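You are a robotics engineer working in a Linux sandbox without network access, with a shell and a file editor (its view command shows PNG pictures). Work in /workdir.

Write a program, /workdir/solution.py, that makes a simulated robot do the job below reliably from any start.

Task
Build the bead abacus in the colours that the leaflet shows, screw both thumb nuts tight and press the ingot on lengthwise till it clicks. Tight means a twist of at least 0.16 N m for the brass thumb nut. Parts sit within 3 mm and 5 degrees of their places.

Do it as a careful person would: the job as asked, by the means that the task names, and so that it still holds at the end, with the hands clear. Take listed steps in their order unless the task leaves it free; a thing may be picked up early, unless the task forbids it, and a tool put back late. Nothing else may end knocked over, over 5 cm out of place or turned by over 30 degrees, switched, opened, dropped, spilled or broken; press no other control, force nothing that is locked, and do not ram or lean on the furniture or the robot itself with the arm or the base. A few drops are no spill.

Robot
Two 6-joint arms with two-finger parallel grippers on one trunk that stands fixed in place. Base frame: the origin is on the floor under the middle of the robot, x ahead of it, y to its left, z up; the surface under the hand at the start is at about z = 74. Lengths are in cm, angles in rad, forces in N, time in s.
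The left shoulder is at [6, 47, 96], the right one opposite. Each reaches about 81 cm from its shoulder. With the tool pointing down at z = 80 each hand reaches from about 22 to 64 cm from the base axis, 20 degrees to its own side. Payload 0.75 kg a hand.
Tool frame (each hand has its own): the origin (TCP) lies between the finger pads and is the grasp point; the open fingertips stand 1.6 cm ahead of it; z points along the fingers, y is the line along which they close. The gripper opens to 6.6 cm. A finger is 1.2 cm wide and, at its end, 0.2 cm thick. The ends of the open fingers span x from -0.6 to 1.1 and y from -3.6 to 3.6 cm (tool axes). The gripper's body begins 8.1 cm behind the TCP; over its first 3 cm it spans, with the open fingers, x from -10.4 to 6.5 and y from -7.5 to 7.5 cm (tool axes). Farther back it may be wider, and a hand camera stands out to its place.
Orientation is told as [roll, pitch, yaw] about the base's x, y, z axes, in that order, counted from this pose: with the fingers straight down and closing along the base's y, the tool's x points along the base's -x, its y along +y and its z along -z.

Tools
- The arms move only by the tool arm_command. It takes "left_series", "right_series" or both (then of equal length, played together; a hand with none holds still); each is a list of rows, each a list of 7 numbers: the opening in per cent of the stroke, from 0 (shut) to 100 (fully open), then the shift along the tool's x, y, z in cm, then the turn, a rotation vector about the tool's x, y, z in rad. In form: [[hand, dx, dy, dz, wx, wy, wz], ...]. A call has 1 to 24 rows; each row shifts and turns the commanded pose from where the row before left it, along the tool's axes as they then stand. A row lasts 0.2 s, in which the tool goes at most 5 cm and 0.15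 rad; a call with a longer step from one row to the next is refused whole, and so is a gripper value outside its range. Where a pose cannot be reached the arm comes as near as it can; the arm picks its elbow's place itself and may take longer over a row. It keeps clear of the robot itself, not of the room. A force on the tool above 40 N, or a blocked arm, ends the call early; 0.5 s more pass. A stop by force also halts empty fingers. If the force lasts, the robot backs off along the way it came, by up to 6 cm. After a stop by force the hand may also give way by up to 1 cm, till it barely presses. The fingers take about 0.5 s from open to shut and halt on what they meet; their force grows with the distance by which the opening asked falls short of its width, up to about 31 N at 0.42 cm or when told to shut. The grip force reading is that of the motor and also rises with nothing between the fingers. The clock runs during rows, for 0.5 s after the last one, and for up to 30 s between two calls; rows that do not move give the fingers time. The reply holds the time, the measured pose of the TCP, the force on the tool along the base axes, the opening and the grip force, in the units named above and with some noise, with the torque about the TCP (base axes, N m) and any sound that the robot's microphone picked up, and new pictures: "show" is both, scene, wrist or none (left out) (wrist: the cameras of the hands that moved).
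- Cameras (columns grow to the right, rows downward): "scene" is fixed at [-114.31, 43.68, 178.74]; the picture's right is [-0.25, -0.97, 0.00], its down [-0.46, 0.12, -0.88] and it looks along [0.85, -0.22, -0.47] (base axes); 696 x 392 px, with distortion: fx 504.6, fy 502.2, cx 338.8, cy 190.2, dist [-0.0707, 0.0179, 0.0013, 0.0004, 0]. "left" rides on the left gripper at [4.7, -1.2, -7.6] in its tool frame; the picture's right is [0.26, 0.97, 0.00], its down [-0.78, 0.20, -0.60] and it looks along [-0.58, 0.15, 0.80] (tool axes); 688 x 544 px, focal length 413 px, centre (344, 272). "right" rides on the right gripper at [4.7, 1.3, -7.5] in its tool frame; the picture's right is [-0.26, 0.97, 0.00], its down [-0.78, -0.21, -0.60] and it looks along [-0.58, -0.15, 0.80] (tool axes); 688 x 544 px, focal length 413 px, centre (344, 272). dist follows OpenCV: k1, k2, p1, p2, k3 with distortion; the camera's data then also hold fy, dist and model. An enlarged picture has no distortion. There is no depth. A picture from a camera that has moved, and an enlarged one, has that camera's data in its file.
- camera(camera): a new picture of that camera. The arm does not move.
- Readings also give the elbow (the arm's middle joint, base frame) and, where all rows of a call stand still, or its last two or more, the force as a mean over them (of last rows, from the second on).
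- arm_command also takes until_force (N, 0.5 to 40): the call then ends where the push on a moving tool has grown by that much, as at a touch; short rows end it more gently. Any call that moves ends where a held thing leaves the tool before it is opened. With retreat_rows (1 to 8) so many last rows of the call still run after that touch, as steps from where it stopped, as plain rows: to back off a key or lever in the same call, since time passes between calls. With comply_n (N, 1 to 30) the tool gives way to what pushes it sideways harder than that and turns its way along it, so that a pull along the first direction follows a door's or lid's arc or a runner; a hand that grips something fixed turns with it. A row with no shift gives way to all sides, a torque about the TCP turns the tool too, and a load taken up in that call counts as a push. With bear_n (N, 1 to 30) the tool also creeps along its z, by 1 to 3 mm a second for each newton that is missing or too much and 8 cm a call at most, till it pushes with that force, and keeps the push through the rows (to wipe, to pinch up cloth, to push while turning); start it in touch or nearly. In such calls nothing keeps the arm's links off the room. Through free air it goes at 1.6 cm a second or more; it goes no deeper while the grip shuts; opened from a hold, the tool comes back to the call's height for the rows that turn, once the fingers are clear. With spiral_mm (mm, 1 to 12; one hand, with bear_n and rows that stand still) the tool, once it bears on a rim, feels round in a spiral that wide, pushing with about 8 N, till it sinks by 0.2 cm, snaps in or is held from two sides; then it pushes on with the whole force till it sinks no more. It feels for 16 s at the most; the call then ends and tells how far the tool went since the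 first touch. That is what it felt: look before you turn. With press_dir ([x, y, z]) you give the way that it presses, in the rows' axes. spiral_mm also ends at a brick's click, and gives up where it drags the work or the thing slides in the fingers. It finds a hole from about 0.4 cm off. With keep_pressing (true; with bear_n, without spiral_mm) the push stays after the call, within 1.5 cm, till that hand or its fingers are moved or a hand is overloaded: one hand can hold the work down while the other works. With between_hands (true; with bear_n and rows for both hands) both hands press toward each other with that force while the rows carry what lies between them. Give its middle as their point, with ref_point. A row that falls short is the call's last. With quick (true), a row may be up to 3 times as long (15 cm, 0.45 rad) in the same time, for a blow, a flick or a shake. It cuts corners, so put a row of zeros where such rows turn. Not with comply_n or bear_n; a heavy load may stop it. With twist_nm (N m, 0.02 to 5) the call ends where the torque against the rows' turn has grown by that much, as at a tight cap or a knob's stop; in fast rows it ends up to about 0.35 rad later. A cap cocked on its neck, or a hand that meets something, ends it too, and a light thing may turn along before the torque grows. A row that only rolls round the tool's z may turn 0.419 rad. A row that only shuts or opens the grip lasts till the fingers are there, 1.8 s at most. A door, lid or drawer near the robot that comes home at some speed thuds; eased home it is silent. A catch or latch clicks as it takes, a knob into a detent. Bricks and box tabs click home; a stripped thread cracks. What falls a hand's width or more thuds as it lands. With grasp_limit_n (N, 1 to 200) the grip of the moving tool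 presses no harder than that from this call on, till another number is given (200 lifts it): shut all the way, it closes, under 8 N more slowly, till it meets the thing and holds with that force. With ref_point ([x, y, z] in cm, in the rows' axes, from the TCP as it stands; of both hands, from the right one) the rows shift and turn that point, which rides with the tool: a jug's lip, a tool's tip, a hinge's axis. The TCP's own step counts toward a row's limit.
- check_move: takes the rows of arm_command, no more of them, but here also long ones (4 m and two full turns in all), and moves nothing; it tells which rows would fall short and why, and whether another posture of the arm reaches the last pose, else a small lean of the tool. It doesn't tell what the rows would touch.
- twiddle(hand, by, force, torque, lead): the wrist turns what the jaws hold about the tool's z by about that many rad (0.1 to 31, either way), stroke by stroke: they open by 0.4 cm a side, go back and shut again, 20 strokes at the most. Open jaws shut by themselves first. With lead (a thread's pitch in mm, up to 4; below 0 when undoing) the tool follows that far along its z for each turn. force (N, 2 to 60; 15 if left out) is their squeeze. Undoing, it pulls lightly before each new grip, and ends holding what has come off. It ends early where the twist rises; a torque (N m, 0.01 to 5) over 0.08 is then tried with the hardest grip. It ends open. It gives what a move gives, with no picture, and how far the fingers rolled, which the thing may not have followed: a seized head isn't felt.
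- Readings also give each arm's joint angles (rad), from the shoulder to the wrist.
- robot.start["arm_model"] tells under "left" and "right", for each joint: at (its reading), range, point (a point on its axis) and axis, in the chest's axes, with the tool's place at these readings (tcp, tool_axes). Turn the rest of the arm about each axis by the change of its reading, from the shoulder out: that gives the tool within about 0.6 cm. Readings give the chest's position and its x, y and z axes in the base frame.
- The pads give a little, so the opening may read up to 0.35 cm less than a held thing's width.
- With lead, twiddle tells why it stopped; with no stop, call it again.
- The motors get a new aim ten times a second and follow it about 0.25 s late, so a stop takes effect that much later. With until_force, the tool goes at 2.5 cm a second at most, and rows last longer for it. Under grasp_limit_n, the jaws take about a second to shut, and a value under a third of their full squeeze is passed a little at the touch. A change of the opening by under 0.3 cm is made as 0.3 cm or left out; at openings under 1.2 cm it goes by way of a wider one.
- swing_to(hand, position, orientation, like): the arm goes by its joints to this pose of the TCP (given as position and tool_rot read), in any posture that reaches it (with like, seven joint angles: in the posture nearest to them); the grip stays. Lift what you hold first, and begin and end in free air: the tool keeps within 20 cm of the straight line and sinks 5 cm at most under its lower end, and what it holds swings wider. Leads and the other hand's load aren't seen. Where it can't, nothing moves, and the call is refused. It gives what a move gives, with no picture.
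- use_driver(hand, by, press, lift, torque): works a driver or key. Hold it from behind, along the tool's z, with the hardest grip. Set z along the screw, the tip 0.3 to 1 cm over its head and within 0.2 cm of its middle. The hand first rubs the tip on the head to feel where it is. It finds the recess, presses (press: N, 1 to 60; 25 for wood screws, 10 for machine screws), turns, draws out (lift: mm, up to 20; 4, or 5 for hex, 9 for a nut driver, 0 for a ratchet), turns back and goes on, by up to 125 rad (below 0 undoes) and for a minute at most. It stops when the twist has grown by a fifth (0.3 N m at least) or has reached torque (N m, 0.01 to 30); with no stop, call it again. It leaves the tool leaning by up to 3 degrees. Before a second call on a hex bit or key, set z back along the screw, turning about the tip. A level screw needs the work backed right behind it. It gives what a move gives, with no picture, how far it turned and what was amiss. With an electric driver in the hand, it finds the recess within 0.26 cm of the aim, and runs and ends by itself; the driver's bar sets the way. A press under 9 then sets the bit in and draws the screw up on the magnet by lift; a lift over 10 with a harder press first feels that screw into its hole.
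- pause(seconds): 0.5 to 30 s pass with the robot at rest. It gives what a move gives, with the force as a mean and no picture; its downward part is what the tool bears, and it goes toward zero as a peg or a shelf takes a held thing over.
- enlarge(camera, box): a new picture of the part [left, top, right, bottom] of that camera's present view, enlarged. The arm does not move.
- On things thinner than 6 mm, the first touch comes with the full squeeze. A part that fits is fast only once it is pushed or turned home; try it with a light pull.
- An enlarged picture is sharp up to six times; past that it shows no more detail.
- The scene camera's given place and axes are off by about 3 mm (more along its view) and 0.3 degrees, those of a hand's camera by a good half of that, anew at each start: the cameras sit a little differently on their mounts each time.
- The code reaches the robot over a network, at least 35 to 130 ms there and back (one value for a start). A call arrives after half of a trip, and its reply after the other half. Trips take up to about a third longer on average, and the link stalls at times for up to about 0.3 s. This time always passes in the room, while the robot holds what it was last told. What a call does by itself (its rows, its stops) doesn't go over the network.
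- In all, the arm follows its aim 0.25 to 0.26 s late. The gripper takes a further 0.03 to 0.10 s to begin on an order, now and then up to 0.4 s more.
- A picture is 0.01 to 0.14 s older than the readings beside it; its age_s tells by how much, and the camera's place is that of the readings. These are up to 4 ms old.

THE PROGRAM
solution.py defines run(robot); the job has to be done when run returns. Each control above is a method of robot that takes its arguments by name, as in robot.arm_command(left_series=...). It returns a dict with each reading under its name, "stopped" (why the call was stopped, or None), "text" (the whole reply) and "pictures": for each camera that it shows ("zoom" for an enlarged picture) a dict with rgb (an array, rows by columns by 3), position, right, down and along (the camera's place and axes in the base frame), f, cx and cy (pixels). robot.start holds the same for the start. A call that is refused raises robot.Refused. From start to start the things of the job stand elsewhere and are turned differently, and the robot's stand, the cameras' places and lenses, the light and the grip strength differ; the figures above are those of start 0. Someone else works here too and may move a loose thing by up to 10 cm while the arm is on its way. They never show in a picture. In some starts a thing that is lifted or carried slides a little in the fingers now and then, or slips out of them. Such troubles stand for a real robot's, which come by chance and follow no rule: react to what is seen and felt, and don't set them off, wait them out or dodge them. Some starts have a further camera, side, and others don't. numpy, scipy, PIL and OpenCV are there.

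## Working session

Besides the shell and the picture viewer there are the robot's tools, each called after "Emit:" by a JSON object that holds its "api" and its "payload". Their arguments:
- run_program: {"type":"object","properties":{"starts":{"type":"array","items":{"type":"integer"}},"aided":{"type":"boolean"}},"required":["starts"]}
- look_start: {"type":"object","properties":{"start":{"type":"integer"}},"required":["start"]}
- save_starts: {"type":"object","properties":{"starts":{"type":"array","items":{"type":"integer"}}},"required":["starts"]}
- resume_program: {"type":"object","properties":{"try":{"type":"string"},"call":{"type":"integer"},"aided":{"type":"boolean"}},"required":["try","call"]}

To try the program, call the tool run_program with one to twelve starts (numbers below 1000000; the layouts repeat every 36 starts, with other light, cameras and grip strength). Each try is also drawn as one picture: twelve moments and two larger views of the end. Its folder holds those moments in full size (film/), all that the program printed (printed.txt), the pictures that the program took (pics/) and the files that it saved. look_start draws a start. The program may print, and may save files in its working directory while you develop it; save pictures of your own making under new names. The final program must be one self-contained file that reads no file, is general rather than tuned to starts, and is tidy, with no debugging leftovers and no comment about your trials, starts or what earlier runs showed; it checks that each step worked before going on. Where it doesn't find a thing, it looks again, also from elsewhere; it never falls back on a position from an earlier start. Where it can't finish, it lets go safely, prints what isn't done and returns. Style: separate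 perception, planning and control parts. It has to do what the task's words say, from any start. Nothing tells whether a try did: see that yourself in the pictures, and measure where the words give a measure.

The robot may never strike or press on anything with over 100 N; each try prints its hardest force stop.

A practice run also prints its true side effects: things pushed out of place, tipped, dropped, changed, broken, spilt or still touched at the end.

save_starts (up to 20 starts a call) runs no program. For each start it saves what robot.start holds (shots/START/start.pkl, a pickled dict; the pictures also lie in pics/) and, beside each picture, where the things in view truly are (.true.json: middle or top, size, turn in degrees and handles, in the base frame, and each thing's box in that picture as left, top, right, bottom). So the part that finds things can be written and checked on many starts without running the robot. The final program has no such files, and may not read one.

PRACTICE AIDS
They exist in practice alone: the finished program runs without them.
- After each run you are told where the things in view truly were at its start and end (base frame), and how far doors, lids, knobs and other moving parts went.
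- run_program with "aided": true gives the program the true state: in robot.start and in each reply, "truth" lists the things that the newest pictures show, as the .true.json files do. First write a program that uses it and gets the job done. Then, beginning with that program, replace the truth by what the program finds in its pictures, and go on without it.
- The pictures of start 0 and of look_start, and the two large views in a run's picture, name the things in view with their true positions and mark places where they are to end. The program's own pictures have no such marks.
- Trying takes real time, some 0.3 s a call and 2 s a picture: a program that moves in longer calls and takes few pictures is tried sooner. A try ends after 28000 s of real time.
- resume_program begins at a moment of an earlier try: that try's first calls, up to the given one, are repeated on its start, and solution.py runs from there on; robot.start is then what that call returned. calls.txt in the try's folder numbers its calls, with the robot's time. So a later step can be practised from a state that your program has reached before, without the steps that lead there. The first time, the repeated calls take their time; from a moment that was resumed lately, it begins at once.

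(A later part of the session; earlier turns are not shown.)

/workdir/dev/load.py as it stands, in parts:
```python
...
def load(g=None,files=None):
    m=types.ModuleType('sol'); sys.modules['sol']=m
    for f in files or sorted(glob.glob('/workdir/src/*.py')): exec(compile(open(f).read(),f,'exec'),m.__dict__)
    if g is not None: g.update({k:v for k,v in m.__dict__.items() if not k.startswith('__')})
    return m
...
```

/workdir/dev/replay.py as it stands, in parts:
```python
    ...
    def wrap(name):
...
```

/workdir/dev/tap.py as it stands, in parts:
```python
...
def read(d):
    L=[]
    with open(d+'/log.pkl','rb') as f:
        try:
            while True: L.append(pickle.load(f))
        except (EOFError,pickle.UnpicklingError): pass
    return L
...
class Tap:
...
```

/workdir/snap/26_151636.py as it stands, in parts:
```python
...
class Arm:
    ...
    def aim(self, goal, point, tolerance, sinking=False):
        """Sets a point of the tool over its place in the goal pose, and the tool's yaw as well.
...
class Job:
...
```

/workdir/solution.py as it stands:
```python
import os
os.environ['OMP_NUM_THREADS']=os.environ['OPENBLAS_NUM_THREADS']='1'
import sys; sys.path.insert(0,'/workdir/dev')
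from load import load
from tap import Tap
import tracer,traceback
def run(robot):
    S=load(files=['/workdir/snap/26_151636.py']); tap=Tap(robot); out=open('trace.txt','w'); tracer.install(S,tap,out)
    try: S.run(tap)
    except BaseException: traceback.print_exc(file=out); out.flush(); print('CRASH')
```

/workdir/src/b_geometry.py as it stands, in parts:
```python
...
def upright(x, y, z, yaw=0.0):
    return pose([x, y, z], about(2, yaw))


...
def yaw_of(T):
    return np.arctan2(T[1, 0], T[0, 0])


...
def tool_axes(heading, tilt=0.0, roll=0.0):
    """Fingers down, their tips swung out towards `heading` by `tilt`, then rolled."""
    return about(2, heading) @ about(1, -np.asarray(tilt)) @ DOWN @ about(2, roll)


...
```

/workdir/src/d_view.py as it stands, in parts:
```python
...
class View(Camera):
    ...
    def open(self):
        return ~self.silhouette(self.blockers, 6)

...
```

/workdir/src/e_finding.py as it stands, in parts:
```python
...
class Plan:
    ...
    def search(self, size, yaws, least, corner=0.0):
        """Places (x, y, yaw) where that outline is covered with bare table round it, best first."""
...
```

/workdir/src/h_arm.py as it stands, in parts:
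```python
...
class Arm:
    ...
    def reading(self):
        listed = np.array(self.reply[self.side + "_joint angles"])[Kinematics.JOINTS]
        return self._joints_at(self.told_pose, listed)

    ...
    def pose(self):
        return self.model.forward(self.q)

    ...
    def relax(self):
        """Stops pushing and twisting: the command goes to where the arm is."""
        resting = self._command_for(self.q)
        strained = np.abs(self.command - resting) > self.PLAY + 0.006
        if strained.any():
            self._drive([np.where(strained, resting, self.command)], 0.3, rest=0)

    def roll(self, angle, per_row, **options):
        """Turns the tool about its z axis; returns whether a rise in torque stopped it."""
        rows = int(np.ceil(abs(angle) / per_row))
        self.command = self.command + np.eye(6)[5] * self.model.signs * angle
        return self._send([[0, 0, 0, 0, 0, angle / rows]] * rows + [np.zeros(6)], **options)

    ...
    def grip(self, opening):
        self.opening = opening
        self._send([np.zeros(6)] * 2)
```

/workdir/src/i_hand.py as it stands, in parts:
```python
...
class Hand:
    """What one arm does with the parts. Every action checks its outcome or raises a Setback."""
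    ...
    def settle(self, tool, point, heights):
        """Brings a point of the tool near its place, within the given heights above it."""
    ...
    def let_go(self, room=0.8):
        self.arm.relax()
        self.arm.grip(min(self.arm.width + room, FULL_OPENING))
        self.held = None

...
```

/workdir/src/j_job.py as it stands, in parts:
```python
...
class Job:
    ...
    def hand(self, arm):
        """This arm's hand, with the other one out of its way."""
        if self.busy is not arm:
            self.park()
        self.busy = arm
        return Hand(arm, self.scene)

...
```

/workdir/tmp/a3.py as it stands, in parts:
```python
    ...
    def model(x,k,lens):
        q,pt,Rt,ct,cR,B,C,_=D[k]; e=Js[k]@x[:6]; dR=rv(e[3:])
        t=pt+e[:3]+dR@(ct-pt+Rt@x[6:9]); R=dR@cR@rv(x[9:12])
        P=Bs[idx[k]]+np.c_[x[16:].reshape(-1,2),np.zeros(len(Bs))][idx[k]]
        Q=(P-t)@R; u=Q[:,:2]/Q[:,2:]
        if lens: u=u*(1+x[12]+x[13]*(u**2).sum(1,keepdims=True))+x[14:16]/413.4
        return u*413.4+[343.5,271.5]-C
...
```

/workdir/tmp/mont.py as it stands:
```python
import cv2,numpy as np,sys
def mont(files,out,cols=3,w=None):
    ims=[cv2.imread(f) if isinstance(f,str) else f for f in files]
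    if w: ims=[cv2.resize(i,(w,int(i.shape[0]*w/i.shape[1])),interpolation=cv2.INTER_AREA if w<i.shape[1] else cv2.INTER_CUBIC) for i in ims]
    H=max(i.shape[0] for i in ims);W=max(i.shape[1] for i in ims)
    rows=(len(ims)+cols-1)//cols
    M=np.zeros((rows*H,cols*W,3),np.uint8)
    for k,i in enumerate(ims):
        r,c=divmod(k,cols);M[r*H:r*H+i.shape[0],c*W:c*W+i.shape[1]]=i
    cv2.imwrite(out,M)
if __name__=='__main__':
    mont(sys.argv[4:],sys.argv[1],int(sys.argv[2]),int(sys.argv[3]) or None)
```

```bash
cd /workdir && cat > tmp/t1.py <<'E'
import sys; sys.path.insert(0,'/workdir/dev')
from tap import *
d,a,b=sys.argv[1],int(sys.argv[2]),int(sys.argv[3]); st=int(sys.argv[4]) if len(sys.argv)>4 else 1
L=read('runs/'+d); last=None
for n in range(a,min(b,len(L)),st):
    name,k,r=L[n]
    if isinstance(r,str): print(n,r); continue
    side='left' if 'left_series' in k else 'right'
    T=[t for t in r.get('truth',[]) if any(w in t['name'] for w in ('foot','nut','ingot'))]
    q=r.get(side+'_joint angles'); o=' '.join('%s %s y%.0f t%d'%(t['name'].split()[-1][:3],t['centre'],t['yaw'],t['tilt']) for t in T if abs(t['centre'][0]-30)<14 and abs(t['centre'][1])<14)
    if o!=last: print(n+1,name[:3],'' if q is None else 'q6 %.3f Mz %.2f'%(q[6],r[side+'_moment'][2]),o)
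    last=o
E
python3 tmp/t1.py 018_start1 600 690 1; for s in 3 5 7 8 10; do echo == $s; grep -E 'roll|press' runs/018_start$s/trace.txt | grep -vE 'roll (-|1\.[0-9]+ at.*\] $)' | awk '{ if ($3=="roll") printf "%s:%s/%s/F%.0f%s ", $1, $6, $8, $10, ($16=="STOP"?"S":""); else printf "P%.0f ", $5 }' | cut -c1-1800; echo; done
```

```text
601 cam  foo [29.6, -1.3, 82.7] y-93 t0
622 arm q6 -1.944 Mz 0.08 foo [29.5, -1.3, 82.7] y-93 t0
623 arm q6 -1.887 Mz -0.25 foo [29.4, -1.2, 82.8] y-93 t1
624 arm q6 -1.897 Mz -0.18 foo [29.5, -1.2, 82.7] y-93 t0
626 arm q6 -1.899 Mz -0.04 foo [29.5, -1.2, 82.7] y-94 t0
631 arm q6 -1.833 Mz 0.27 foo [29.6, -1.3, 82.7] y-94 t0
634 arm q6 -1.791 Mz 0.29 foo [29.7, -1.3, 82.7] y-95 t0
645 arm q6 -1.691 Mz -0.17 foo [29.6, -1.4, 82.7] y-95 t0
656 arm q6 2.243 Mz -0.03 foo [29.6, -1.4, 82.7] y-95 t0 nut [33.1, 7.2, 94.5] y-55 t0
658 arm q6 2.295 Mz -0.08 foo [29.6, -1.4, 82.7] y-95 t0 nut [30.4, 6.6, 94.0] y-55 t1
659 arm q6 2.295 Mz -0.03 foo [29.6, -1.4, 82.7] y-95 t0 nut [30.3, 6.7, 93.1] y-55 t1
660 cam  foo [29.6, -1.4, 82.7] y-95 t0
686 cam  foo [29.6, -1.4, 82.7] y-95 t0 nut [40.7, 13.4, 75.4] y-173 t64
687 arm q6 2.798 Mz -0.05 foo [29.6, -1.4, 82.7] y-95 t0
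== 3
479:2.600/0.09/F6 556:-1.241/-0.16/F3S P3 P9 P13 560:-1.227/0.20/F13 561:-1.208/0.16/F13 562:-1.181/0.10/F9 563:-1.161/0.22/F11 564:-1.141/0.28/F12 565:-1.134/0.29/F12 566:-1.112/0.29/F13 567:-1.101/0.30/F10 568:-1.089/0.28/F13 569:-1.082/0.33/F12 570:-1.062/0.24/F9 571:-1.052/0.31/F10 572:-1.042/0.30/F12 573:-1.027/0.33/F12 574:-1.019/0.30/F11 575:-1.009/0.34/F10 576:-0.999/0.34/F12 577:-0.990/0.33/F10 578:-0.987/0.24/F9 579:-0.970/0.38/F10 691:-1.999/-0.29/F3S P3 P8 P14 695:-1.994/0.22/F13 696:-1.977/0.21/F12 697:-1.964/0.24/F12 698:-1.951/0.18/F12 699:-1.927/0.22/F12 700:-1.914/0.25/F13 701:-1.897/0.26/F12 702:-1.886/0.22/F13 703:-1.865/0.26/F12 704:-1.853/0.27/F7 705:-1.842/0.28/F8 706:-1.830/0.27/F10 707:-1.818/0.25/F10 708:-1.804/0.24/F10 709:-1.794/0.26/F11 710:-1.780/0.30/F10 711:-1.768/0.24/F10 712:-1.751/0.32/F11 713:-1.749/0.29/F11 714:-1.736/0.29/F10 715:-1.725/0.28/F10 716:-1.713/0.29/F9 717:-1.702/0.30/F8 718:-1.693/0.30/F10 719:-1.682/0.33/F8 720:-1.679/0.31/F11 721:-1.665/0.31/F11 722:-1.660/0.30/F10 723:-1.646/0.33/F10 724:-1.643/0.32/F10 726:-1.616/-0.17/F0S P1 P6 P12 730:-1.604/0.27/F12 731:-1.589/0.28/F11 732:-1.582/0.29/F12 733:-1.568/0.27/F11 734:-1.563/0.25/F12 735:-1.548/0.24/F12 736:-1.529/0.27/F12 737:-1.515/0.29/F11 738:-1.502/0.08/F10 740:-1.184/-0.17/F-0S P1 P5 P11 P15 745:-1.173/0.24/F15 746:-1.153/0.08/F15 747:-1.136/0.26/F15 748:-1.124/0.24/F15 749:-1.108/0.36/F16 P6 P8 P10 P15 P17 P18 P23 P25 P29 P30 P30 P35 

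== 5
703:-2.272/-0.20/F0S P0 P6 P11 P17 708:-2.265/0.18/F14 709:-2.241/0.16/F14 710:-2.207/0.10/F16 711:-2.177/0.03/F13 712:-2.145/0.03/F15 714:-2.039/-0.16/F-0S P4 P6 P11 P16 719:-2.022/0.17/F13 720:-2.009/0.19/F15 721:-1.978/0.17/F13 722:-1.956/0.21/F16 723:-1.941/0.23/F13 724:-1.927/0.23/F13 725:-1.900/0.24/F12 726:-1.882/0.23/F14 727:-1.866/0.22/F14 728:-1.850/0.28/F14 729:-1.843/0.32/F14 730:-1.833/0.29/F14 731:-1.819/0.31/F13 732:-1.809/0.30/F13 733:-1.801/0.31/F13 734:-1.796/0.29/F10 735:-1.774/0.30/F12 736:-1.767/0.27/F12 737:-1.755/0.34/F12 738:-1.751/0.27/F12 739:-1.736/0.30/F13 740:-1.722/0.29/F14 741:-1.715/0.26/F13 742:-1.693/0.18/F14 743:-1.679/0.29/F12 744:-1.664/0.26/F14 745:-1.646/0.23/F14 746:-1.637/0.29/F14 747:-1.614/0.26/F16 748:-1.605/0.24/F14 750:-1.554/-0.16/F-1S P6 P10 P11 P14 755:-1.552/0.11/F16 756:-1.516/0.07/F13 757:-1.494/0.12/F13 758:-1.469/0.12/F14 759:-1.436/0.13/F15 P0 

== 7
654:-1.765/-0.12/F0S P2 P6 P10 P15 659:-1.757/0.20/F14 660:-1.731/0.24/F13 661:-1.715/0.27/F14 662:-1.706/0.17/F14 663:-1.679/0.24/F14 664:-1.663/0.22/F14 665:-1.644/0.20/F14 666:-1.616/0.25/F13 667:-1.606/0.18/F12 668:-1.572/0.07/F9 670:-1.335/-0.01/F-0S P2 P7 P10 P0 753:-1.932/-0.17/F3S P4 P7 P13 757:-1.935/0.13/F14 

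== 8
529:2.599/0.07/F8 614:-1.341/-0.21/F0S P4 P6 P9 P13 619:-1.329/0.11/F14 620:-1.301/0.17/F14 621:-1.273/0.15/F14 622:-1.249/0.19/F14 623:-1.232/0.18/F14 624:-1.208/0.20/F14 625:-1.183/0.19/F15 626:-1.166/0.24/F14 627:-1.150/0.20/F13 628:-1.126/0.21/F13 629:-1.107/0.24/F14 630:-1.092/0.18/F14 631:-1.068/0.25/F11 632:-1.054/0.24/F12 633:-1.038/0.23/F12 634:-1.015/0.23/F11 635:-1.002/0.24/F10 636:-0.985/0.28/F10 637:-0.974/0.25/F10 638:-0.957/0.26/F10 639:-0.947/0.21/F10 640:-0.922/0.28/F10 641:-0.911/0.28/F13 642:-0.897/0.18/F9 643:-0.873/0.27/F12 644:-0.857/0.16/F14 645:-0.830/0.11/F12 647:-0.760/-0.06/F0S P0 P5 P7 P10 652:-0.760/0.20/F11 653:-0.736/0.10/F12 654:-0.710/0.16/F13 655:-0.688/0.14/F15 656:-0.653/0.11/F15 658:-0.338/-0.09/F0S P1 P1 P-0 P5 663:-0.324/0.10/F5 664:-0.294/0.06/F6 665:-0.265/0.12/F6 666:-0.233/0.10/F8 667:-0.207/0.06/F4 804:-0.797/-0.06/F0S P2 P10 P11 P16 809:-0.798/0.17/F15 810:-0.790/0.20/F16 811:-0.776/0.24/F16 

== 10
731:-2.078/-0.18/F0S P1 P6 P11 P15 736:-2.071/0.14/F15 737:-2.045/0.22/F13 738:-2.024/0.23/F14 739:-1.998/0.22/F13 740:-1.981/0.22/F12 741:-1.962/0.21/F14 742:-1.946/0.29/F14 743:-1.927/0.22/F11 744:-1.914/0.24/F13 745:-1.893/0.31/F12 746:-1.883/0.31/F13 747:-1.871/0.30/F14 748:-1.857/0.26/F11 749:-1.842/0.31/F13 750:-1.839/0.33/F11 751:-1.825/0.29/F12 752:-1.813/0.29/F13 753:-1.800/0.31/F14 754:-1.786/0.25/F13 755:-1.770/0.26/F13 756:-1.755/0.32/F12 757:-1.752/0.33/F10 758:-1.739/0.32/F10 759:-1.734/0.26/F10 760:-1.715/0.30/F11 761:-1.701/0.31/F11 762:-1.690/0.30/F11 763:-1.675/0.28/F10 764:-1.672/0.30/F10 765:-1.653/0.26/F11 P0 846:-2.433/-0.15/F-1S P2 P7 P12 850:-2.440/0.31/F14 972:-2.326/-0.15/F-0S P4 P8 P10 P14 977:-2.312/0.18/F15 978:-2.283/0.19/F12 979:-2.261/0.19/F13 980:-2.247/0.19/F14 981:-2.219/0.22/F11 982:-2.207/0.23/F14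 983:-2.194/0.24/F14 984:-2.169/0.25/F12 985:-2.156/0.25/F14 986:-2.144/0.27/F13 987:-2.132/0.25/F13 988:-2.113/0.29/F12 989:-2.098/0.24/F11 990:-2.087/0.35/F14 991:-2.076/0.29/F13 992:-2.066/0.30/F13 993:-2.057/0.33/F13 994:-2.052/0.34/F11 995:-2.036/0.32/F13 996:-2.032/0.27/F13 997:-2.019/0.32/F13 998:-2.007/0.31/F12 999:-1.998/0.30/F12 1000:-1.987/0.27/F12 1001:-1.976/0.30/F12 1002:-1.963/0.31/F12 1003:-1.951/0.28/F11 1004:-1.941/0.30/F12 1005:-1.936/0.31/F11 1006:-1.922/0.30/F11 1008:-1.891/-0.13/F-0S P5 P7 P8 P11 1013:-1.873/0.06/F11 1014:-1.849/0.10/F12 1015:-1.808/0.02/F13 1016:-1.780/0.13/F11 1017:-1.748/0.01/F10 1091:-2.069/-0.25/F1S P8 P7 P10 P15 1096:-2.074/0.07/F15 P6 P12 P16 P16 P18 
```

```bash
cd /workdir && echo 3; python3 tmp/t1.py 018_start3 553 584 1; python3 tmp/t1.py 018_start3 688 753 1; echo 5; python3 tmp/t1.py 018_start5 700 762 1; echo 10;  python3 tmp/t1.py 018_start10 728 768 1; python3 tmp/t1.py 018_start10 970 1019 1; cat runs/018_start10/printed.txt | tail -5; ls runs/018_start10 | grep -v ^im
```

```text
3
554 arm q6 2.826 Mz -0.07 foo [28.7, 1.0, 82.7] y79 t0
555 arm q6 2.827 Mz -0.08 foo [28.8, 1.0, 82.7] y79 t0
570 arm q6 1.061 Mz 0.24 foo [28.7, 1.0, 82.7] y79 t0
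580 arm q6 0.969 Mz 0.05 foo [28.7, 1.1, 82.7] y79 t0
689 arm q6 -2.805 Mz 0.00 foo [28.9, 0.6, 82.7] y80 t0 nut [27.4, -7.6, 91.7] y-31 t0
690 arm q6 -2.801 Mz 0.05 foo [28.9, 0.5, 82.7] y80 t0 nut [27.5, -7.7, 91.7] y-31 t0
691 arm q6 -2.000 Mz -0.29 foo [28.9, 0.5, 82.7] y80 t0 nut [27.5, -7.7, 91.7] y-72 t0
697 arm q6 -1.963 Mz 0.24 foo [28.9, 0.5, 82.7] y80 t0 nut [27.5, -7.7, 91.7] y-73 t0
699 arm q6 -1.929 Mz 0.22 foo [28.9, 0.5, 82.7] y80 t0 nut [27.5, -7.7, 91.7] y-74 t0
703 arm q6 -1.866 Mz 0.26 foo [28.9, 0.5, 82.7] y80 t0 nut [27.5, -7.7, 91.7] y-75 t0
705 arm q6 -1.843 Mz 0.29 foo [28.9, 0.5, 82.7] y80 t0 nut [27.5, -7.7, 91.7] y-76 t0
709 arm q6 -1.792 Mz 0.26 foo [28.9, 0.5, 82.7] y80 t0 nut [27.5, -7.7, 91.7] y-77 t0
712 arm q6 -1.752 Mz 0.32 foo [28.9, 0.5, 82.7] y80 t0 nut [27.5, -7.7, 91.7] y-78 t0
716 arm q6 -1.714 Mz 0.29 foo [28.9, 0.5, 82.7] y80 t0 nut [27.5, -7.7, 91.7] y-79 t0
720 arm q6 -1.679 Mz 0.31 foo [28.9, 0.5, 82.7] y80 t0 nut [27.5, -7.7, 91.7] y-80 t0
725 arm q6 -1.646 Mz -0.03 foo [28.9, 0.5, 82.7] y80 t0 nut [27.5, -7.7, 91.7] y-81 t0
726 arm q6 -1.616 Mz -0.17 foo [28.8, 0.6, 82.7] y79 t0 nut [27.2, -7.6, 91.7] y-82 t0
735 arm q6 -1.548 Mz 0.24 foo [28.8, 0.6, 82.7] y79 t0 nut [27.2, -7.6, 91.7] y-83 t0
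739 arm q6 -1.494 Mz -0.03 foo [28.8, 0.6, 82.7] y79 t0 nut [27.1, -7.6, 91.7] y-83 t0
740 arm q6 -1.185 Mz -0.17 foo [28.7, 0.8, 82.8] y78 t1 nut [26.9, -7.2, 91.9] y-84 t1
741 arm q6 -1.194 Mz -0.10 foo [28.7, 0.7, 82.7] y78 t0 nut [26.9, -7.4, 91.7] y-84 t0
742 arm q6 -1.194 Mz 0.08 foo [28.6, 0.7, 82.7] y78 t0 nut [26.9, -7.5, 91.7] y-84 t0
5
701 arm q6 -2.838 Mz -0.05 foo [28.8, -0.5, 82.7] y-101 t0
714 arm q6 -2.039 Mz -0.16 foo [28.2, -0.4, 82.7] y-98 t0
750 arm q6 -1.555 Mz -0.16 foo [28.1, -0.3, 82.7] y-99 t0
761 arm q6 -1.375 Mz -0.06 foo [27.8, -0.1, 82.7] y-101 t0
10
729 arm q6 -2.813 Mz -0.07 foo [28.9, -0.7, 82.7] y-97 t0
730 arm q6 -2.819 Mz -0.05 foo [28.8, -0.7, 82.7] y-97 t0
731 arm q6 -2.079 Mz -0.18 foo [28.8, -0.8, 82.7] y-97 t0
743 arm q6 -1.929 Mz 0.22 foo [28.8, -0.8, 82.7] y-98 t0
765 arm q6 -1.653 Mz 0.26 foo [28.9, -0.8, 82.7] y-98 t0
766 arm q6 -1.651 Mz 0.21 foo [28.8, -0.8, 82.7] y-98 t0
767 arm q6 -0.946 Mz 0.07 foo [28.7, 0.3, 82.7] y-101 t0
971 arm q6 2.810 Mz -0.02 foo [28.8, 0.4, 82.7] y-100 t0
1008 arm q6 1.890 Mz -0.13 foo [28.9, 0.5, 82.7] y-101 t0
1018 arm q6 1.745 Mz -0.01 foo [28.0, 1.3, 82.7] y-109 t0
Setback: a part slipped out of the left hand
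Setback: a part slipped out of the left hand
Setback: a part slipped out of the right hand
Setback: a part slipped out of the left hand
The abacus is built, both nuts are tight and the ingot has clicked.
calls.txt
film
film.png
log.pkl
pics
printed.txt
solution.py
trace.txt
```

```bash
cd /workdir && cat > dev/bench.py <<'E'
"""brings the Job of a logged run to the state after call N (hooked at a locate_* call), then hands over"""
import sys,re; sys.path.insert(0,'/workdir/dev')
from load import *
from tap import *
class There(BaseException): pass
def state(robot,d,N,hook):
    d='/workdir/runs/'+d; snap=re.search(r"files=\['(.*?)'",open(d+'/solution.py').read()).group(1); S=load(files=[snap]); tap=Tap(robot,d,N,log=robot is not None); got={}
    f=getattr(S,hook)
    def g(*a,**k):
        r=f(*a,**k)
        if tap.n==N+1: got['r']=r; raise There
        return r
    setattr(S,hook,g); init=S.Job.__init__
    def i2(s,r): got['job']=s; init(s,r)
    S.Job.__init__=i2
    try: S.run(tap)
    except There: pass
    setattr(S,hook,f); return S,tap,got['job'],got['r']
E
cat > tmp/e1.py <<'E'
import os
os.environ['OMP_NUM_THREADS']='1'
import sys,traceback; sys.path.insert(0,'/workdir/dev')
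from bench import *
def run(robot):
    S,tap,job,seen=state(robot,'018_start3',686,'locate_nut'); arm=job.busy; hand=S.Hand(arm,job.scene); out=open('exp.txt','w')
    def say(*a): print(*a,file=out,flush=True)
    def tr(w): return min((t for t in tap.last['truth'] if w in t['name']),key=lambda t:t['centre'][1])
    say(seen[:3,3],tr('nut'),tr('foot'),arm.pose[:3,3])
    off=seen[:3,3]-(np.array(tr('nut')['centre'])-[0,0,1.1]); say('off',off)
    def log(tag=''):
        n,f=tr('nut'),tr('foot'); say(tag,'q %.0f tw %.2f lag %.3f F %.0f w %.2f nut %.0f foot %.0f t%d z %.2f'%(np.degrees(arm.rolled),arm.twist,(arm.command[5]-arm.reading[5])*arm.model.signs[5],arm.push,arm.width,S.wrap(f['yaw']-n['yaw']-150,360),f['yaw'],f['tilt'],arm.pose[2,3]))
    def take(h,dx=0):
        hand.let_go(room=1.5 if arm.width<3 else 0); arm.roll(-1.0-arm.rolled,per_row=.38)
        nut=S.upright(*(np.array(tr('nut')['centre'])-[0,0,1.1]+off)); tool=nut@S.pose(S.UP*h,S.tool_axes(S.yaw_of(arm.pose)+np.pi)); tool=tool@S.pose([-dx,0,0])
        hand.settle(tool,(0,0,1),heights=(-.1,.1)); arm.aim(tool,(0,0,1),tolerance=(.08,.2)); arm.grip(0.); say('h %.2f'%(arm.pose[2,3]-nut[2,3]),'grasp',tap.last['right_grasp_force'])
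    def press(F):
        over=arm.pose[:2,3]
        for _ in range(5):
            if arm.push<F-1.5: arm.press(min(4,F-arm.push),over)
    def turn(step,n,per_row):
        for _ in range(n): arm.roll(step,per_row=per_row); log()
    for h,F,step,per,dx in ((2.1,10,.15,.05,0),(1.8,10,.15,.05,0),(1.8,0,.15,.05,0),(1.8,10,.15,.05,.3),(1.8,10,.45,.15,0)):
        say('=== h',h,'F',F,'step',step,per,'dx',dx)
        try:
            take(h,dx); press(max(F,8)); log('start'); turn(-.15,2,.05); turn(-.3,2,.1); arm.relax()
            take(h,dx); press(F); log('again'); turn(step,int(round(1.5/step)),per); arm.relax(); log('end')
        except S.Setback as e: say('SETBACK',e); log()
        except Exception: traceback.print_exc(file=out); break
E
cp tmp/e1.py solution.py; sed -n '684,689p' runs/018_start3/calls.txt; awk '$1>=684 && $1<=691' runs/018_start3/trace.txt | cut -c1-120
```

```text
684 1106.9 s camera
685 1108.0 s arm_command
686 1109.0 s arm_command
687 1109.9 s arm_command
688 1110.9 s arm_command
689 1112.1 s arm_command
 684 1106.9   roll -3.140 at -2.802 tw -0.03 F 0.2 w 3.70 [27.65 -7.46 92.46] 
 685 1106.9   nut sup 0.84 n 81 [-0.19 -0.29 -0.00][0.0 0.0 -0.0] intool[-0.40 0.12 1.91]
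 689 1110.9   aim off 0.07 in 4 lean 1.1
 690 1112.1   grip w 2.17
 691 1114.2   roll 1.800 at -1.999 tw -0.29 F 3.4 w 2.17 [27.75 -7.81 92.44] STOP stopped in row 6 (right hand): the tor
```

```bash
cd /workdir && sed -i "s/'018_start3',686/'018_start3',684/" tmp/e1.py && cp tmp/e1.py solution.py && mkdir -p tmp/dry && cd tmp/dry && time python3 -c "
import sys; sys.path.insert(0,'/workdir'); import solution
try: solution.run(None)
except BaseException as e: print(repr(e))
"; cat exp.txt
```

```text
End('log ended')
[27.51 -7.74 90.54] {'name': 'brass thumb nut', 'centre': [27.4, -7.6, 91.7], 'size': [2.4, 2.4, 2.2], 'yaw': -31.0, 'tilt': 0, 'foot_top_z': [90.6, 92.8]} {'name': 'abacus foot', 'centre': [28.9, 0.6, 82.7], 'size': [20.5, 7.5, 17.4], 'yaw': 80.0, 'tilt': 0, 'foot_top_z': [74.0, 91.4]} [27.65 -7.46 92.46]
off [ 0.11 -0.14 -0.06]
=== h 2.1 F 10 step 0.15 0.05 dx 0
real	0m30.670s
user	0m30.329s
sys	0m0.520s
```

Emit:
{"api": "resume_program", "payload": {"try": "018_start3", "call": 684, "aided": true}}

```text
start 3: the program ran to its end; ended at 1273 s after 105 calls; force stops 0; side effects: abacus rail is still touched; abacus nut0 is still touched; picture: runs/019_start3/film.png
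truly, at the start (base frame, cm): abacus foot middle [38.3, 5.0, 82.7], turned 96.0 degrees; abacus bead middle [40.0, 25.2, 74.8], turned -176.0 degrees; abacus bead middle [60.6, 14.1, 74.8], turned 177.0 degrees; abacus bead middle [53.4, 30.5, 74.8], turned 23.0 degrees; abacus bead middle [40.0, -25.6, 74.8], turned 93.0 degrees; abacus bead middle [62.3, 31.9, 74.8], turned -131.0 degrees; abacus bead middle [34.4, 25.4, 74.8], turned -174.0 degrees; abacus bead middle [36.8, 38.8, 74.8], turned 146.0 degrees; abacus bead middle [37.8, -13.9, 74.8], turned 136.0 degrees; abacus bead middle [61.1, -9.2, 74.8], turned 146.0 degrees; abacus bead middle [50.8, -5.3, 74.8], turned -139.0 degrees; abacus bead middle [36.5, 48.5, 74.8], turned 106.0 degrees; abacus bead middle [48.4, -21.8, 74.8], turned 165.0 degrees; abacus bead middle [53.4, 23.9, 74.8], turned -21.0 degrees; abacus beam middle [54.6, 42.7, 74.6], turned -163.0 degrees; abacus top rail middle [28.4, -10.2, 74.7], turned -89.0 degrees
truly, at the end (base frame, cm): abacus foot middle [29.7, 0.6, 82.7], turned 82.0 degrees; abacus bead middle [29.7, 0.5, 78.8], turned -160.0 degrees; abacus bead middle [29.7, 0.6, 77.2], turned 139.0 degrees; abacus bead middle [30.3, 4.9, 77.2], turned -34.0 degrees; abacus bead middle [29.7, 0.5, 80.4], turned 95.0 degrees; abacus bead middle [29.1, -3.8, 77.2], turned -177.0 degrees; abacus bead middle [29.1, -3.8, 80.4], turned -61.0 degrees; abacus bead middle [29.1, -3.8, 78.8], turned -137.0 degrees; abacus bead middle [30.3, 4.9, 80.4], turned 108.0 degrees; abacus bead middle [29.1, -3.8, 82.0], turned 130.0 degrees; abacus bead middle [29.6, 0.6, 86.6], turned 40.0 degrees; abacus bead middle [30.3, 4.9, 86.6], turned -157.0 degrees; abacus bead middle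 [29.1, -3.8, 86.6], turned -58.0 degrees; abacus beam middle [29.7, 0.6, 85.2], turned 82.0 degrees; abacus top rail middle [29.6, 0.6, 89.9], turned -98.0 degrees; brass thumb nut middle [28.5, -7.6, 91.7], turned -113.0 degrees
```

```bash
cd /workdir; tail -n +2 runs/019_start3/exp.txt
```

```text
off [ 0.11 -0.14 -0.06]
=== h 2.1 F 10 step 0.15 0.05 dx 0
h 2.16 grasp 30.3
start q -58 tw 0.06 lag 0.016 F 10 w 2.20 nut -38 foot 80 t0 z 92.67
 q -66 tw -0.07 lag 0.005 F 10 w 2.20 nut -46 foot 80 t0 z 92.67
 q -75 tw -0.08 lag 0.008 F 11 w 2.20 nut -54 foot 80 t0 z 92.67
 q -92 tw -0.12 lag 0.005 F 10 w 2.20 nut -71 foot 80 t0 z 92.67
 q -109 tw -0.12 lag 0.007 F 11 w 2.20 nut -88 foot 80 t0 z 92.67
h 2.08 grasp 30.6
again q -58 tw 0.01 lag 0.015 F 11 w 2.25 nut -89 foot 79 t0 z 92.61
 q -49 tw 0.08 lag 0.023 F 11 w 2.25 nut -80 foot 79 t0 z 92.60
 q -41 tw 0.11 lag 0.025 F 12 w 2.25 nut -72 foot 79 t0 z 92.59
 q -32 tw 0.11 lag 0.023 F 11 w 2.25 nut -62 foot 79 t0 z 92.58
 q -24 tw 0.05 lag 0.027 F 14 w 2.25 nut -54 foot 79 t0 z 92.57
 q -15 tw 0.08 lag 0.021 F 11 w 2.25 nut -45 foot 79 t0 z 92.57
 q -6 tw 0.08 lag 0.020 F 12 w 2.25 nut -36 foot 79 t0 z 92.54
 q 2 tw 0.07 lag 0.023 F 10 w 2.25 nut -27 foot 79 t0 z 92.53
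 q 11 tw 0.14 lag 0.021 F 13 w 2.25 nut -19 foot 79 t0 z 92.53
 q 19 tw 0.15 lag 0.024 F 13 w 2.25 nut -10 foot 79 t0 z 92.52
 q 28 tw 0.19 lag 0.026 F 11 w 2.25 nut -1 foot 79 t0 z 92.52
end q 27 tw -0.10 lag 0.013 F -1 w 2.25 nut -1 foot 79 t0 z 92.52
=== h 1.8 F 10 step 0.15 0.05 dx 0
h 1.76 grasp 29.6
start q -58 tw -0.04 lag 0.013 F 9 w 2.27 nut -1 foot 79 t0 z 92.28
 q -67 tw -0.01 lag 0.013 F 6 w 2.17 nut -1 foot 79 t0 z 92.24
 q -75 tw -0.15 lag 0.004 F 8 w 2.12 nut -5 foot 79 t0 z 92.17
 q -92 tw -0.11 lag 0.004 F 11 w 2.12 nut -23 foot 78 t0 z 92.17
 q -109 tw -0.08 lag 0.003 F 10 w 2.12 nut -40 foot 78 t0 z 92.17
h 1.78 grasp 30.0
again q -59 tw 0.06 lag 0.017 F 13 w 2.20 nut -40 foot 78 t0 z 92.32
 q -51 tw 0.11 lag 0.024 F 9 w 2.20 nut -31 foot 78 t0 z 92.32
 q -42 tw 0.08 lag 0.026 F 13 w 2.20 nut -23 foot 78 t0 z 92.32
 q -34 tw 0.07 lag 0.028 F 11 w 2.20 nut -14 foot 78 t0 z 92.32
 q -25 tw 0.16 lag 0.029 F 11 w 2.20 nut -6 foot 78 t0 z 92.31
 q -17 tw 0.26 lag 0.030 F 10 w 2.20 nut 3 foot 78 t0 z 92.31
 q -8 tw 0.34 lag 0.034 F 9 w 2.23 nut 8 foot 78 t0 z 92.28
 q 1 tw 0.29 lag 0.028 F 12 w 2.27 nut 8 foot 78 t0 z 92.16
 q 9 tw 0.14 lag 0.024 F 12 w 2.30 nut 11 foot 78 t0 z 92.10
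 q 18 tw 0.17 lag 0.026 F 9 w 2.30 nut 19 foot 78 t0 z 92.08
 q 27 tw 0.18 lag 0.025 F 9 w 2.30 nut 28 foot 78 t0 z 92.08
end q 26 tw -0.07 lag 0.012 F 1 w 2.30 nut 28 foot 78 t0 z 92.09
=== h 1.8 F 0 step 0.15 0.05 dx 0
SETBACK a part slipped out of the right hand
 q -57 tw -0.04 lag 0.000 F -2 w 3.70 nut 28 foot 82 t0 z 92.57
=== h 1.8 F 10 step 0.15 0.05 dx 0.3
SETBACK the right hand doesn't get to where it should
 q -57 tw 0.03 lag 0.005 F -2 w 3.70 nut 28 foot 82 t0 z 93.61
=== h 1.8 F 10 step 0.45 0.15 dx 0
h 1.78 grasp 29.9
start q -58 tw -0.09 lag -0.003 F 10 w 2.25 nut 28 foot 82 t0 z 92.31
 q -66 tw -0.29 lag -0.012 F 8 w 2.30 nut 28 foot 82 t0 z 92.23
 q -74 tw -0.20 lag -0.008 F 9 w 2.27 nut 28 foot 82 t0 z 92.18
 q -91 tw -0.18 lag -0.012 F 8 w 2.12 nut 28 foot 82 t0 z 92.11
 q -109 tw -0.15 lag -0.008 F 9 w 2.12 nut 15 foot 82 t0 z 92.07
h 1.90 grasp 29.9
again q -57 tw 0.07 lag -0.002 F 9 w 2.17 nut 14 foot 82 t0 z 92.42
 q -32 tw 0.25 lag 0.010 F 12 w 2.17 nut 15 foot 82 t0 z 92.29
 q -6 tw 0.16 lag 0.008 F 14 w 2.02 nut 21 foot 82 t0 z 92.09
 q 20 tw 0.25 lag 0.008 F 12 w 2.00 nut 44 foot 82 t0 z 92.08
end q 20 tw 0.08 lag 0.005 F 1 w 2.00 nut 45 foot 82 t0 z 92.09
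```

```bash
cd /workdir && python3 - <<'E'
import sys; sys.path.insert(0,'/workdir/dev')
from tap import *
L=read('/workdir/runs/019_start3')
for n in range(685,len(L)):
    name,k,r=L[n]
    h=[l for l in r['text'].splitlines() if 'heard' in l or 'stopped' in l]
    if h: print(n,h)
    if 726<=n<=742:
        nut=min((t for t in r['truth'] if 'nut' in t['name']),key=lambda t:t['centre'][1])
        print(n,r['right_joint angles'][6],r['right_moment'],r.get('right_mean force'),r['right_wrist_force'],r['right_grasp_force'],r['right_gripper_width'],nut['yaw'],nut['centre'],r['right_position'])
import glob,collections
for d in sorted(glob.glob('/workdir/runs/018*')):
    print(d[-8:],collections.Counter(l for e in read(d) if not isinstance(e[2],str) for l in e[2].get('text','').splitlines() if l.startswith('heard')))
E
```

```text
726 -1.164 [0.06, -0.03, -0.01] None [3.1, 3.3, 5.9] 30.2 2.17 -70.0 [27.4, -7.7, 91.7] [27.48, -7.65, 92.45]
727 -1.306 [0.05, 0.04, -0.15] None [3.8, 4.8, 8.4] 29.6 2.12 -66.0 [27.4, -7.7, 91.7] [27.48, -7.68, 92.38]
728 -1.604 [-0.06, 0.06, -0.11] None [5.1, 4.5, 11.2] 29.5 2.12 -49.0 [27.4, -7.7, 91.7] [27.5, -7.67, 92.38]
729 -1.906 [-0.03, -0.03, -0.08] None [3.4, 5.1, 9.6] 29.9 2.12 -32.0 [27.4, -7.7, 91.7] [27.51, -7.65, 92.38]
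730 -1.913 [0.09, 0.08, -0.1] None [0.9, 0.5, -0.7] 30.3 2.12 -32.0 [27.4, -7.7, 91.7] [27.51, -7.65, 92.38]
731 -1.915 [0.04, -0.01, -0.02] [-0.2, -1.26, -1.0] [-0.3, -2.2, -0.6] 0.0 3.62 -32.0 [27.4, -7.7, 91.7] [27.52, -7.7, 92.39]
732 -1.012 [0.06, 0.0, 0.07] None [-0.4, -1.5, -0.6] 0.1 3.62 -32.0 [27.4, -7.7, 91.7] [27.44, -7.69, 92.4]
733 -1.025 [0.0, -0.05, -0.04] None [-2.9, -5.0, -0.9] 0.2 3.62 -32.0 [27.4, -7.7, 91.7] [27.37, -7.57, 92.52]
734 -1.03 [0.0, -0.1, -0.06] [-2.64, -4.17, 0.74] [-4.0, -4.0, 1.1] 30.0 2.2 -32.0 [27.4, -7.7, 91.7] [27.41, -7.54, 92.52]
735 -1.031 [-0.02, 0.03, 0.08] [-2.48, -2.58, 4.54] [-3.7, -2.5, 4.7] 30.2 2.2 -32.0 [27.4, -7.7, 91.7] [27.42, -7.54, 92.52]
736 -1.03 [0.05, -0.05, 0.06] [-2.95, -3.79, 7.19] [-3.3, -3.8, 6.5] 30.1 2.2 -32.0 [27.4, -7.7, 91.7] [27.41, -7.54, 92.52]
737 -1.03 [0.05, -0.04, 0.06] [-1.48, -1.43, 12.52] [-2.5, -3.4, 11.4] 30.2 2.2 -32.0 [27.4, -7.7, 91.7] [27.41, -7.54, 92.52]
738 -0.887 [0.05, -0.12, 0.11] None [-2.3, -3.4, 9.2] 29.9 2.2 -41.0 [27.4, -7.7, 91.7] [27.42, -7.54, 92.52]
739 -0.74 [-0.15, 0.09, 0.08] None [-0.1, 0.5, 12.9] 29.7 2.2 -49.0 [27.4, -7.7, 91.7] [27.44, -7.53, 92.52]
740 -0.592 [0.05, -0.03, 0.07] None [-2.3, -3.7, 10.8] 30.3 2.2 -58.0 [27.4, -7.7, 91.7] [27.45, -7.53, 92.52]
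741 -0.443 [0.01, -0.04, 0.16] None [-2.0, -3.8, 10.8] 29.6 2.2 -66.0 [27.4, -7.7, 91.7] [27.47, -7.52, 92.51]
742 -0.295 [0.02, -0.05, 0.26] None [-1.6, -3.4, 10.3] 29.4 2.2 -75.0 [27.4, -7.7, 91.7] [27.48, -7.54, 92.52]
753 ['stopped in row 4 (right hand): the held thing left the tool; the commanded pose is now the measured one']
8_start1 Counter({'heard: thud': 11})
_start10 Counter({'heard: thud': 6, 'heard: snap': 1})
8_start3 Counter({'heard: thud': 7})
8_start5 Counter({'heard: thud': 8})
8_start7 Counter({'heard: thud': 8})
8_start8 Counter({'heard: thud': 8, 'heard: thud, thud': 1})
```

```bash
cd /workdir && python3 - <<'E'
s=open('/workdir/tmp/e1.py').read()
a=s.index('    for h,F,step')
s=s[:a]+'''    def rel(): return S.wrap(tr('foot')['yaw']-tr('nut')['yaw']-150,360)
    for h,F,per,nm in ((2.0,7,.03,.22),(2.0,7,.03,.28),(2.0,7,.06,.28),(2.0,3,.03,.28),(2.2,7,.03,.28),(1.85,7,.03,.28),(2.0,7,.03,.36),(2.0,11,.03,.28)):
        say('=== h',h,'F',F,'per',per,'twist',nm)
        try:
            for _ in range(4):
                if rel()<-15: break
                take(1.9); press(7); arm.roll(-.6,per_row=.1); arm.relax(); log('loosened')
            take(h); press(F); log('start'); st=arm.roll(np.radians(-rel())+.6,per_row=per,twist_nm=nm); log('STOP' if st else 'ran')
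            hand.let_go(room=1.5); log('open')
        except S.Setback as e: say('SETBACK',e); log()
        except Exception: traceback.print_exc(file=out); break
'''
s=s.replace("hand.let_go(room=1.5 if arm.width<3 else 0); arm.roll(-1.0-arm.rolled,per_row=.38)","hand.let_go(room=1.5 if arm.width<3 else 0); arm.roll(-1.0-arm.rolled+.01,per_row=.38)")
open('/workdir/tmp/e1.py','w').write(s)
E
cp tmp/e1.py solution.py
```

```text
(no output)
```

Emit:
{"api": "resume_program", "payload": {"try": "018_start3", "call": 684, "aided": true}}

```text
start 3: the program ran to its end; ended at 1423 s after 169 calls; force stops 0; side effects: none; picture: runs/020_start3/film.png
truly, at the start (base frame, cm): abacus foot middle [38.3, 5.0, 82.7], turned 96.0 degrees; abacus bead middle [40.0, 25.2, 74.8], turned -176.0 degrees; abacus bead middle [60.6, 14.1, 74.8], turned 177.0 degrees; abacus bead middle [53.4, 30.5, 74.8], turned 23.0 degrees; abacus bead middle [40.0, -25.6, 74.8], turned 93.0 degrees; abacus bead middle [62.3, 31.9, 74.8], turned -131.0 degrees; abacus bead middle [34.4, 25.4, 74.8], turned -174.0 degrees; abacus bead middle [36.8, 38.8, 74.8], turned 146.0 degrees; abacus bead middle [37.8, -13.9, 74.8], turned 136.0 degrees; abacus bead middle [61.1, -9.2, 74.8], turned 146.0 degrees; abacus bead middle [50.8, -5.3, 74.8], turned -139.0 degrees; abacus bead middle [36.5, 48.5, 74.8], turned 106.0 degrees; abacus bead middle [48.4, -21.8, 74.8], turned 165.0 degrees; abacus bead middle [53.4, 23.9, 74.8], turned -21.0 degrees; abacus beam middle [54.6, 42.7, 74.6], turned -163.0 degrees; abacus top rail middle [28.4, -10.2, 74.7], turned -89.0 degrees
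truly, at the end (base frame, cm): abacus foot middle [29.5, 0.1, 82.7], turned 75.0 degrees; abacus bead middle [29.6, 0.0, 78.8], turned -167.0 degrees; abacus bead middle [29.6, 0.0, 77.2], turned 132.0 degrees; abacus bead middle [30.7, 4.2, 77.2], turned -41.0 degrees; abacus bead middle [29.5, 0.0, 80.4], turned 88.0 degrees; abacus bead middle [28.4, -4.2, 77.2], turned 176.0 degrees; abacus bead middle [30.7, 4.3, 78.8], turned -96.0 degrees; abacus bead middle [28.4, -4.2, 80.4], turned -68.0 degrees; abacus bead middle [28.4, -4.2, 78.8], turned -144.0 degrees; abacus bead middle [30.7, 4.3, 80.4], turned 101.0 degrees; abacus bead middle [28.4, -4.2, 82.0], turned 123.0 degrees; abacus bead middle [29.5, 0.0, 82.0], turned -173.0 degrees; abacus bead middle [30.7, 4.3, 82.0], turned -124.0 degrees; abacus bead middle [30.7, 4.3, 86.6], turned -164.0 degrees; abacus beam middle [29.6, 0.0, 85.2], turned 75.0 degrees; abacus top rail middle [29.5, 0.0, 89.9], turned -105.0 degrees
```

```bash
cd /workdir; tail -n +3 runs/020_start3/exp.txt | grep -v '^h '
```

```text
=== h 2.0 F 7 per 0.03 twist 0.22
start q -57 tw -0.01 lag 0.014 F 10 w 2.20 nut -39 foot 78 t0 z 92.55
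ran q 16 tw 0.28 lag 0.022 F 12 w 2.17 nut 10 foot 78 t0 z 92.37
open q 16 tw -0.04 lag 0.009 F 0 w 3.65 nut 10 foot 78 t0 z 92.19
=== h 2.0 F 7 per 0.03 twist 0.28
loosened q -91 tw -0.09 lag 0.011 F 4 w 2.17 nut -18 foot 78 t0 z 92.44
start q -58 tw -0.08 lag 0.010 F 7 w 2.27 nut -18 foot 78 t0 z 92.51
ran q -6 tw 0.35 lag 0.028 F 10 w 2.23 nut 8 foot 78 t0 z 92.39
open q -7 tw -0.00 lag 0.012 F -0 w 3.73 nut 8 foot 78 t0 z 92.37
=== h 2.0 F 7 per 0.06 twist 0.28
loosened q -90 tw -0.02 lag 0.007 F 0 w 2.17 nut -18 foot 78 t0 z 92.40
start q -57 tw 0.07 lag 0.012 F 7 w 2.27 nut -18 foot 78 t0 z 92.62
ran q -6 tw 0.40 lag 0.031 F 8 w 2.20 nut 11 foot 78 t0 z 92.54
open q -6 tw -0.01 lag 0.014 F 1 w 3.70 nut 11 foot 78 t0 z 92.42
=== h 2.0 F 3 per 0.03 twist 0.28
loosened q -91 tw -0.10 lag 0.005 F -1 w 2.15 nut 10 foot 78 t1 z 92.47
loosened q -91 tw -0.07 lag 0.003 F -1 w 2.17 nut -20 foot 78 t0 z 92.52
start q -58 tw -0.05 lag 0.011 F 3 w 2.25 nut -20 foot 78 t0 z 92.51
ran q -5 tw 0.34 lag 0.036 F 2 w 2.23 nut 8 foot 78 t0 z 92.46
open q -5 tw -0.00 lag 0.009 F 1 w 3.73 nut 8 foot 78 t0 z 92.44
=== h 2.2 F 7 per 0.03 twist 0.28
loosened q -90 tw -0.13 lag 0.002 F 7 w 2.17 nut -19 foot 78 t0 z 92.47
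start q -57 tw 0.02 lag 0.014 F 7 w 2.25 nut -19 foot 78 t0 z 92.76
ran q -4 tw 0.33 lag 0.029 F 4 w 2.20 nut 11 foot 76 t0 z 92.69
open q -4 tw 0.02 lag 0.012 F 1 w 3.70 nut 11 foot 76 t0 z 92.67
=== h 1.85 F 7 per 0.03 twist 0.28
loosened q -91 tw -0.04 lag 0.002 F 5 w 2.17 nut -17 foot 76 t0 z 92.35
start q -58 tw 0.05 lag 0.015 F 6 w 2.27 nut -17 foot 76 t0 z 92.45
ran q -7 tw 0.33 lag 0.034 F 7 w 2.20 nut 9 foot 75 t0 z 92.39
open q -7 tw 0.05 lag 0.010 F -0 w 3.70 nut 9 foot 75 t0 z 92.39
=== h 2.0 F 7 per 0.03 twist 0.36
loosened q -91 tw -0.03 lag 0.011 F -0 w 2.17 nut -21 foot 75 t0 z 92.36
start q -57 tw -0.02 lag 0.007 F 7 w 2.25 nut -21 foot 75 t0 z 92.55
ran q -3 tw 0.34 lag 0.030 F 9 w 2.20 nut 12 foot 75 t0 z 92.46
open q -3 tw -0.07 lag 0.013 F -0 w 3.70 nut 12 foot 75 t0 z 92.46
=== h 2.0 F 11 per 0.03 twist 0.28
loosened q -89 tw -0.15 lag -0.002 F 8 w 2.20 nut -17 foot 75 t0 z 92.35
start q -57 tw -0.05 lag 0.014 F 12 w 2.27 nut -17 foot 75 t0 z 92.57
ran q -6 tw 0.33 lag 0.027 F 8 w 2.20 nut 7 foot 75 t0 z 92.36
open q -6 tw -0.03 lag 0.009 F 0 w 3.70 nut 8 foot 75 t0 z 92.20
```

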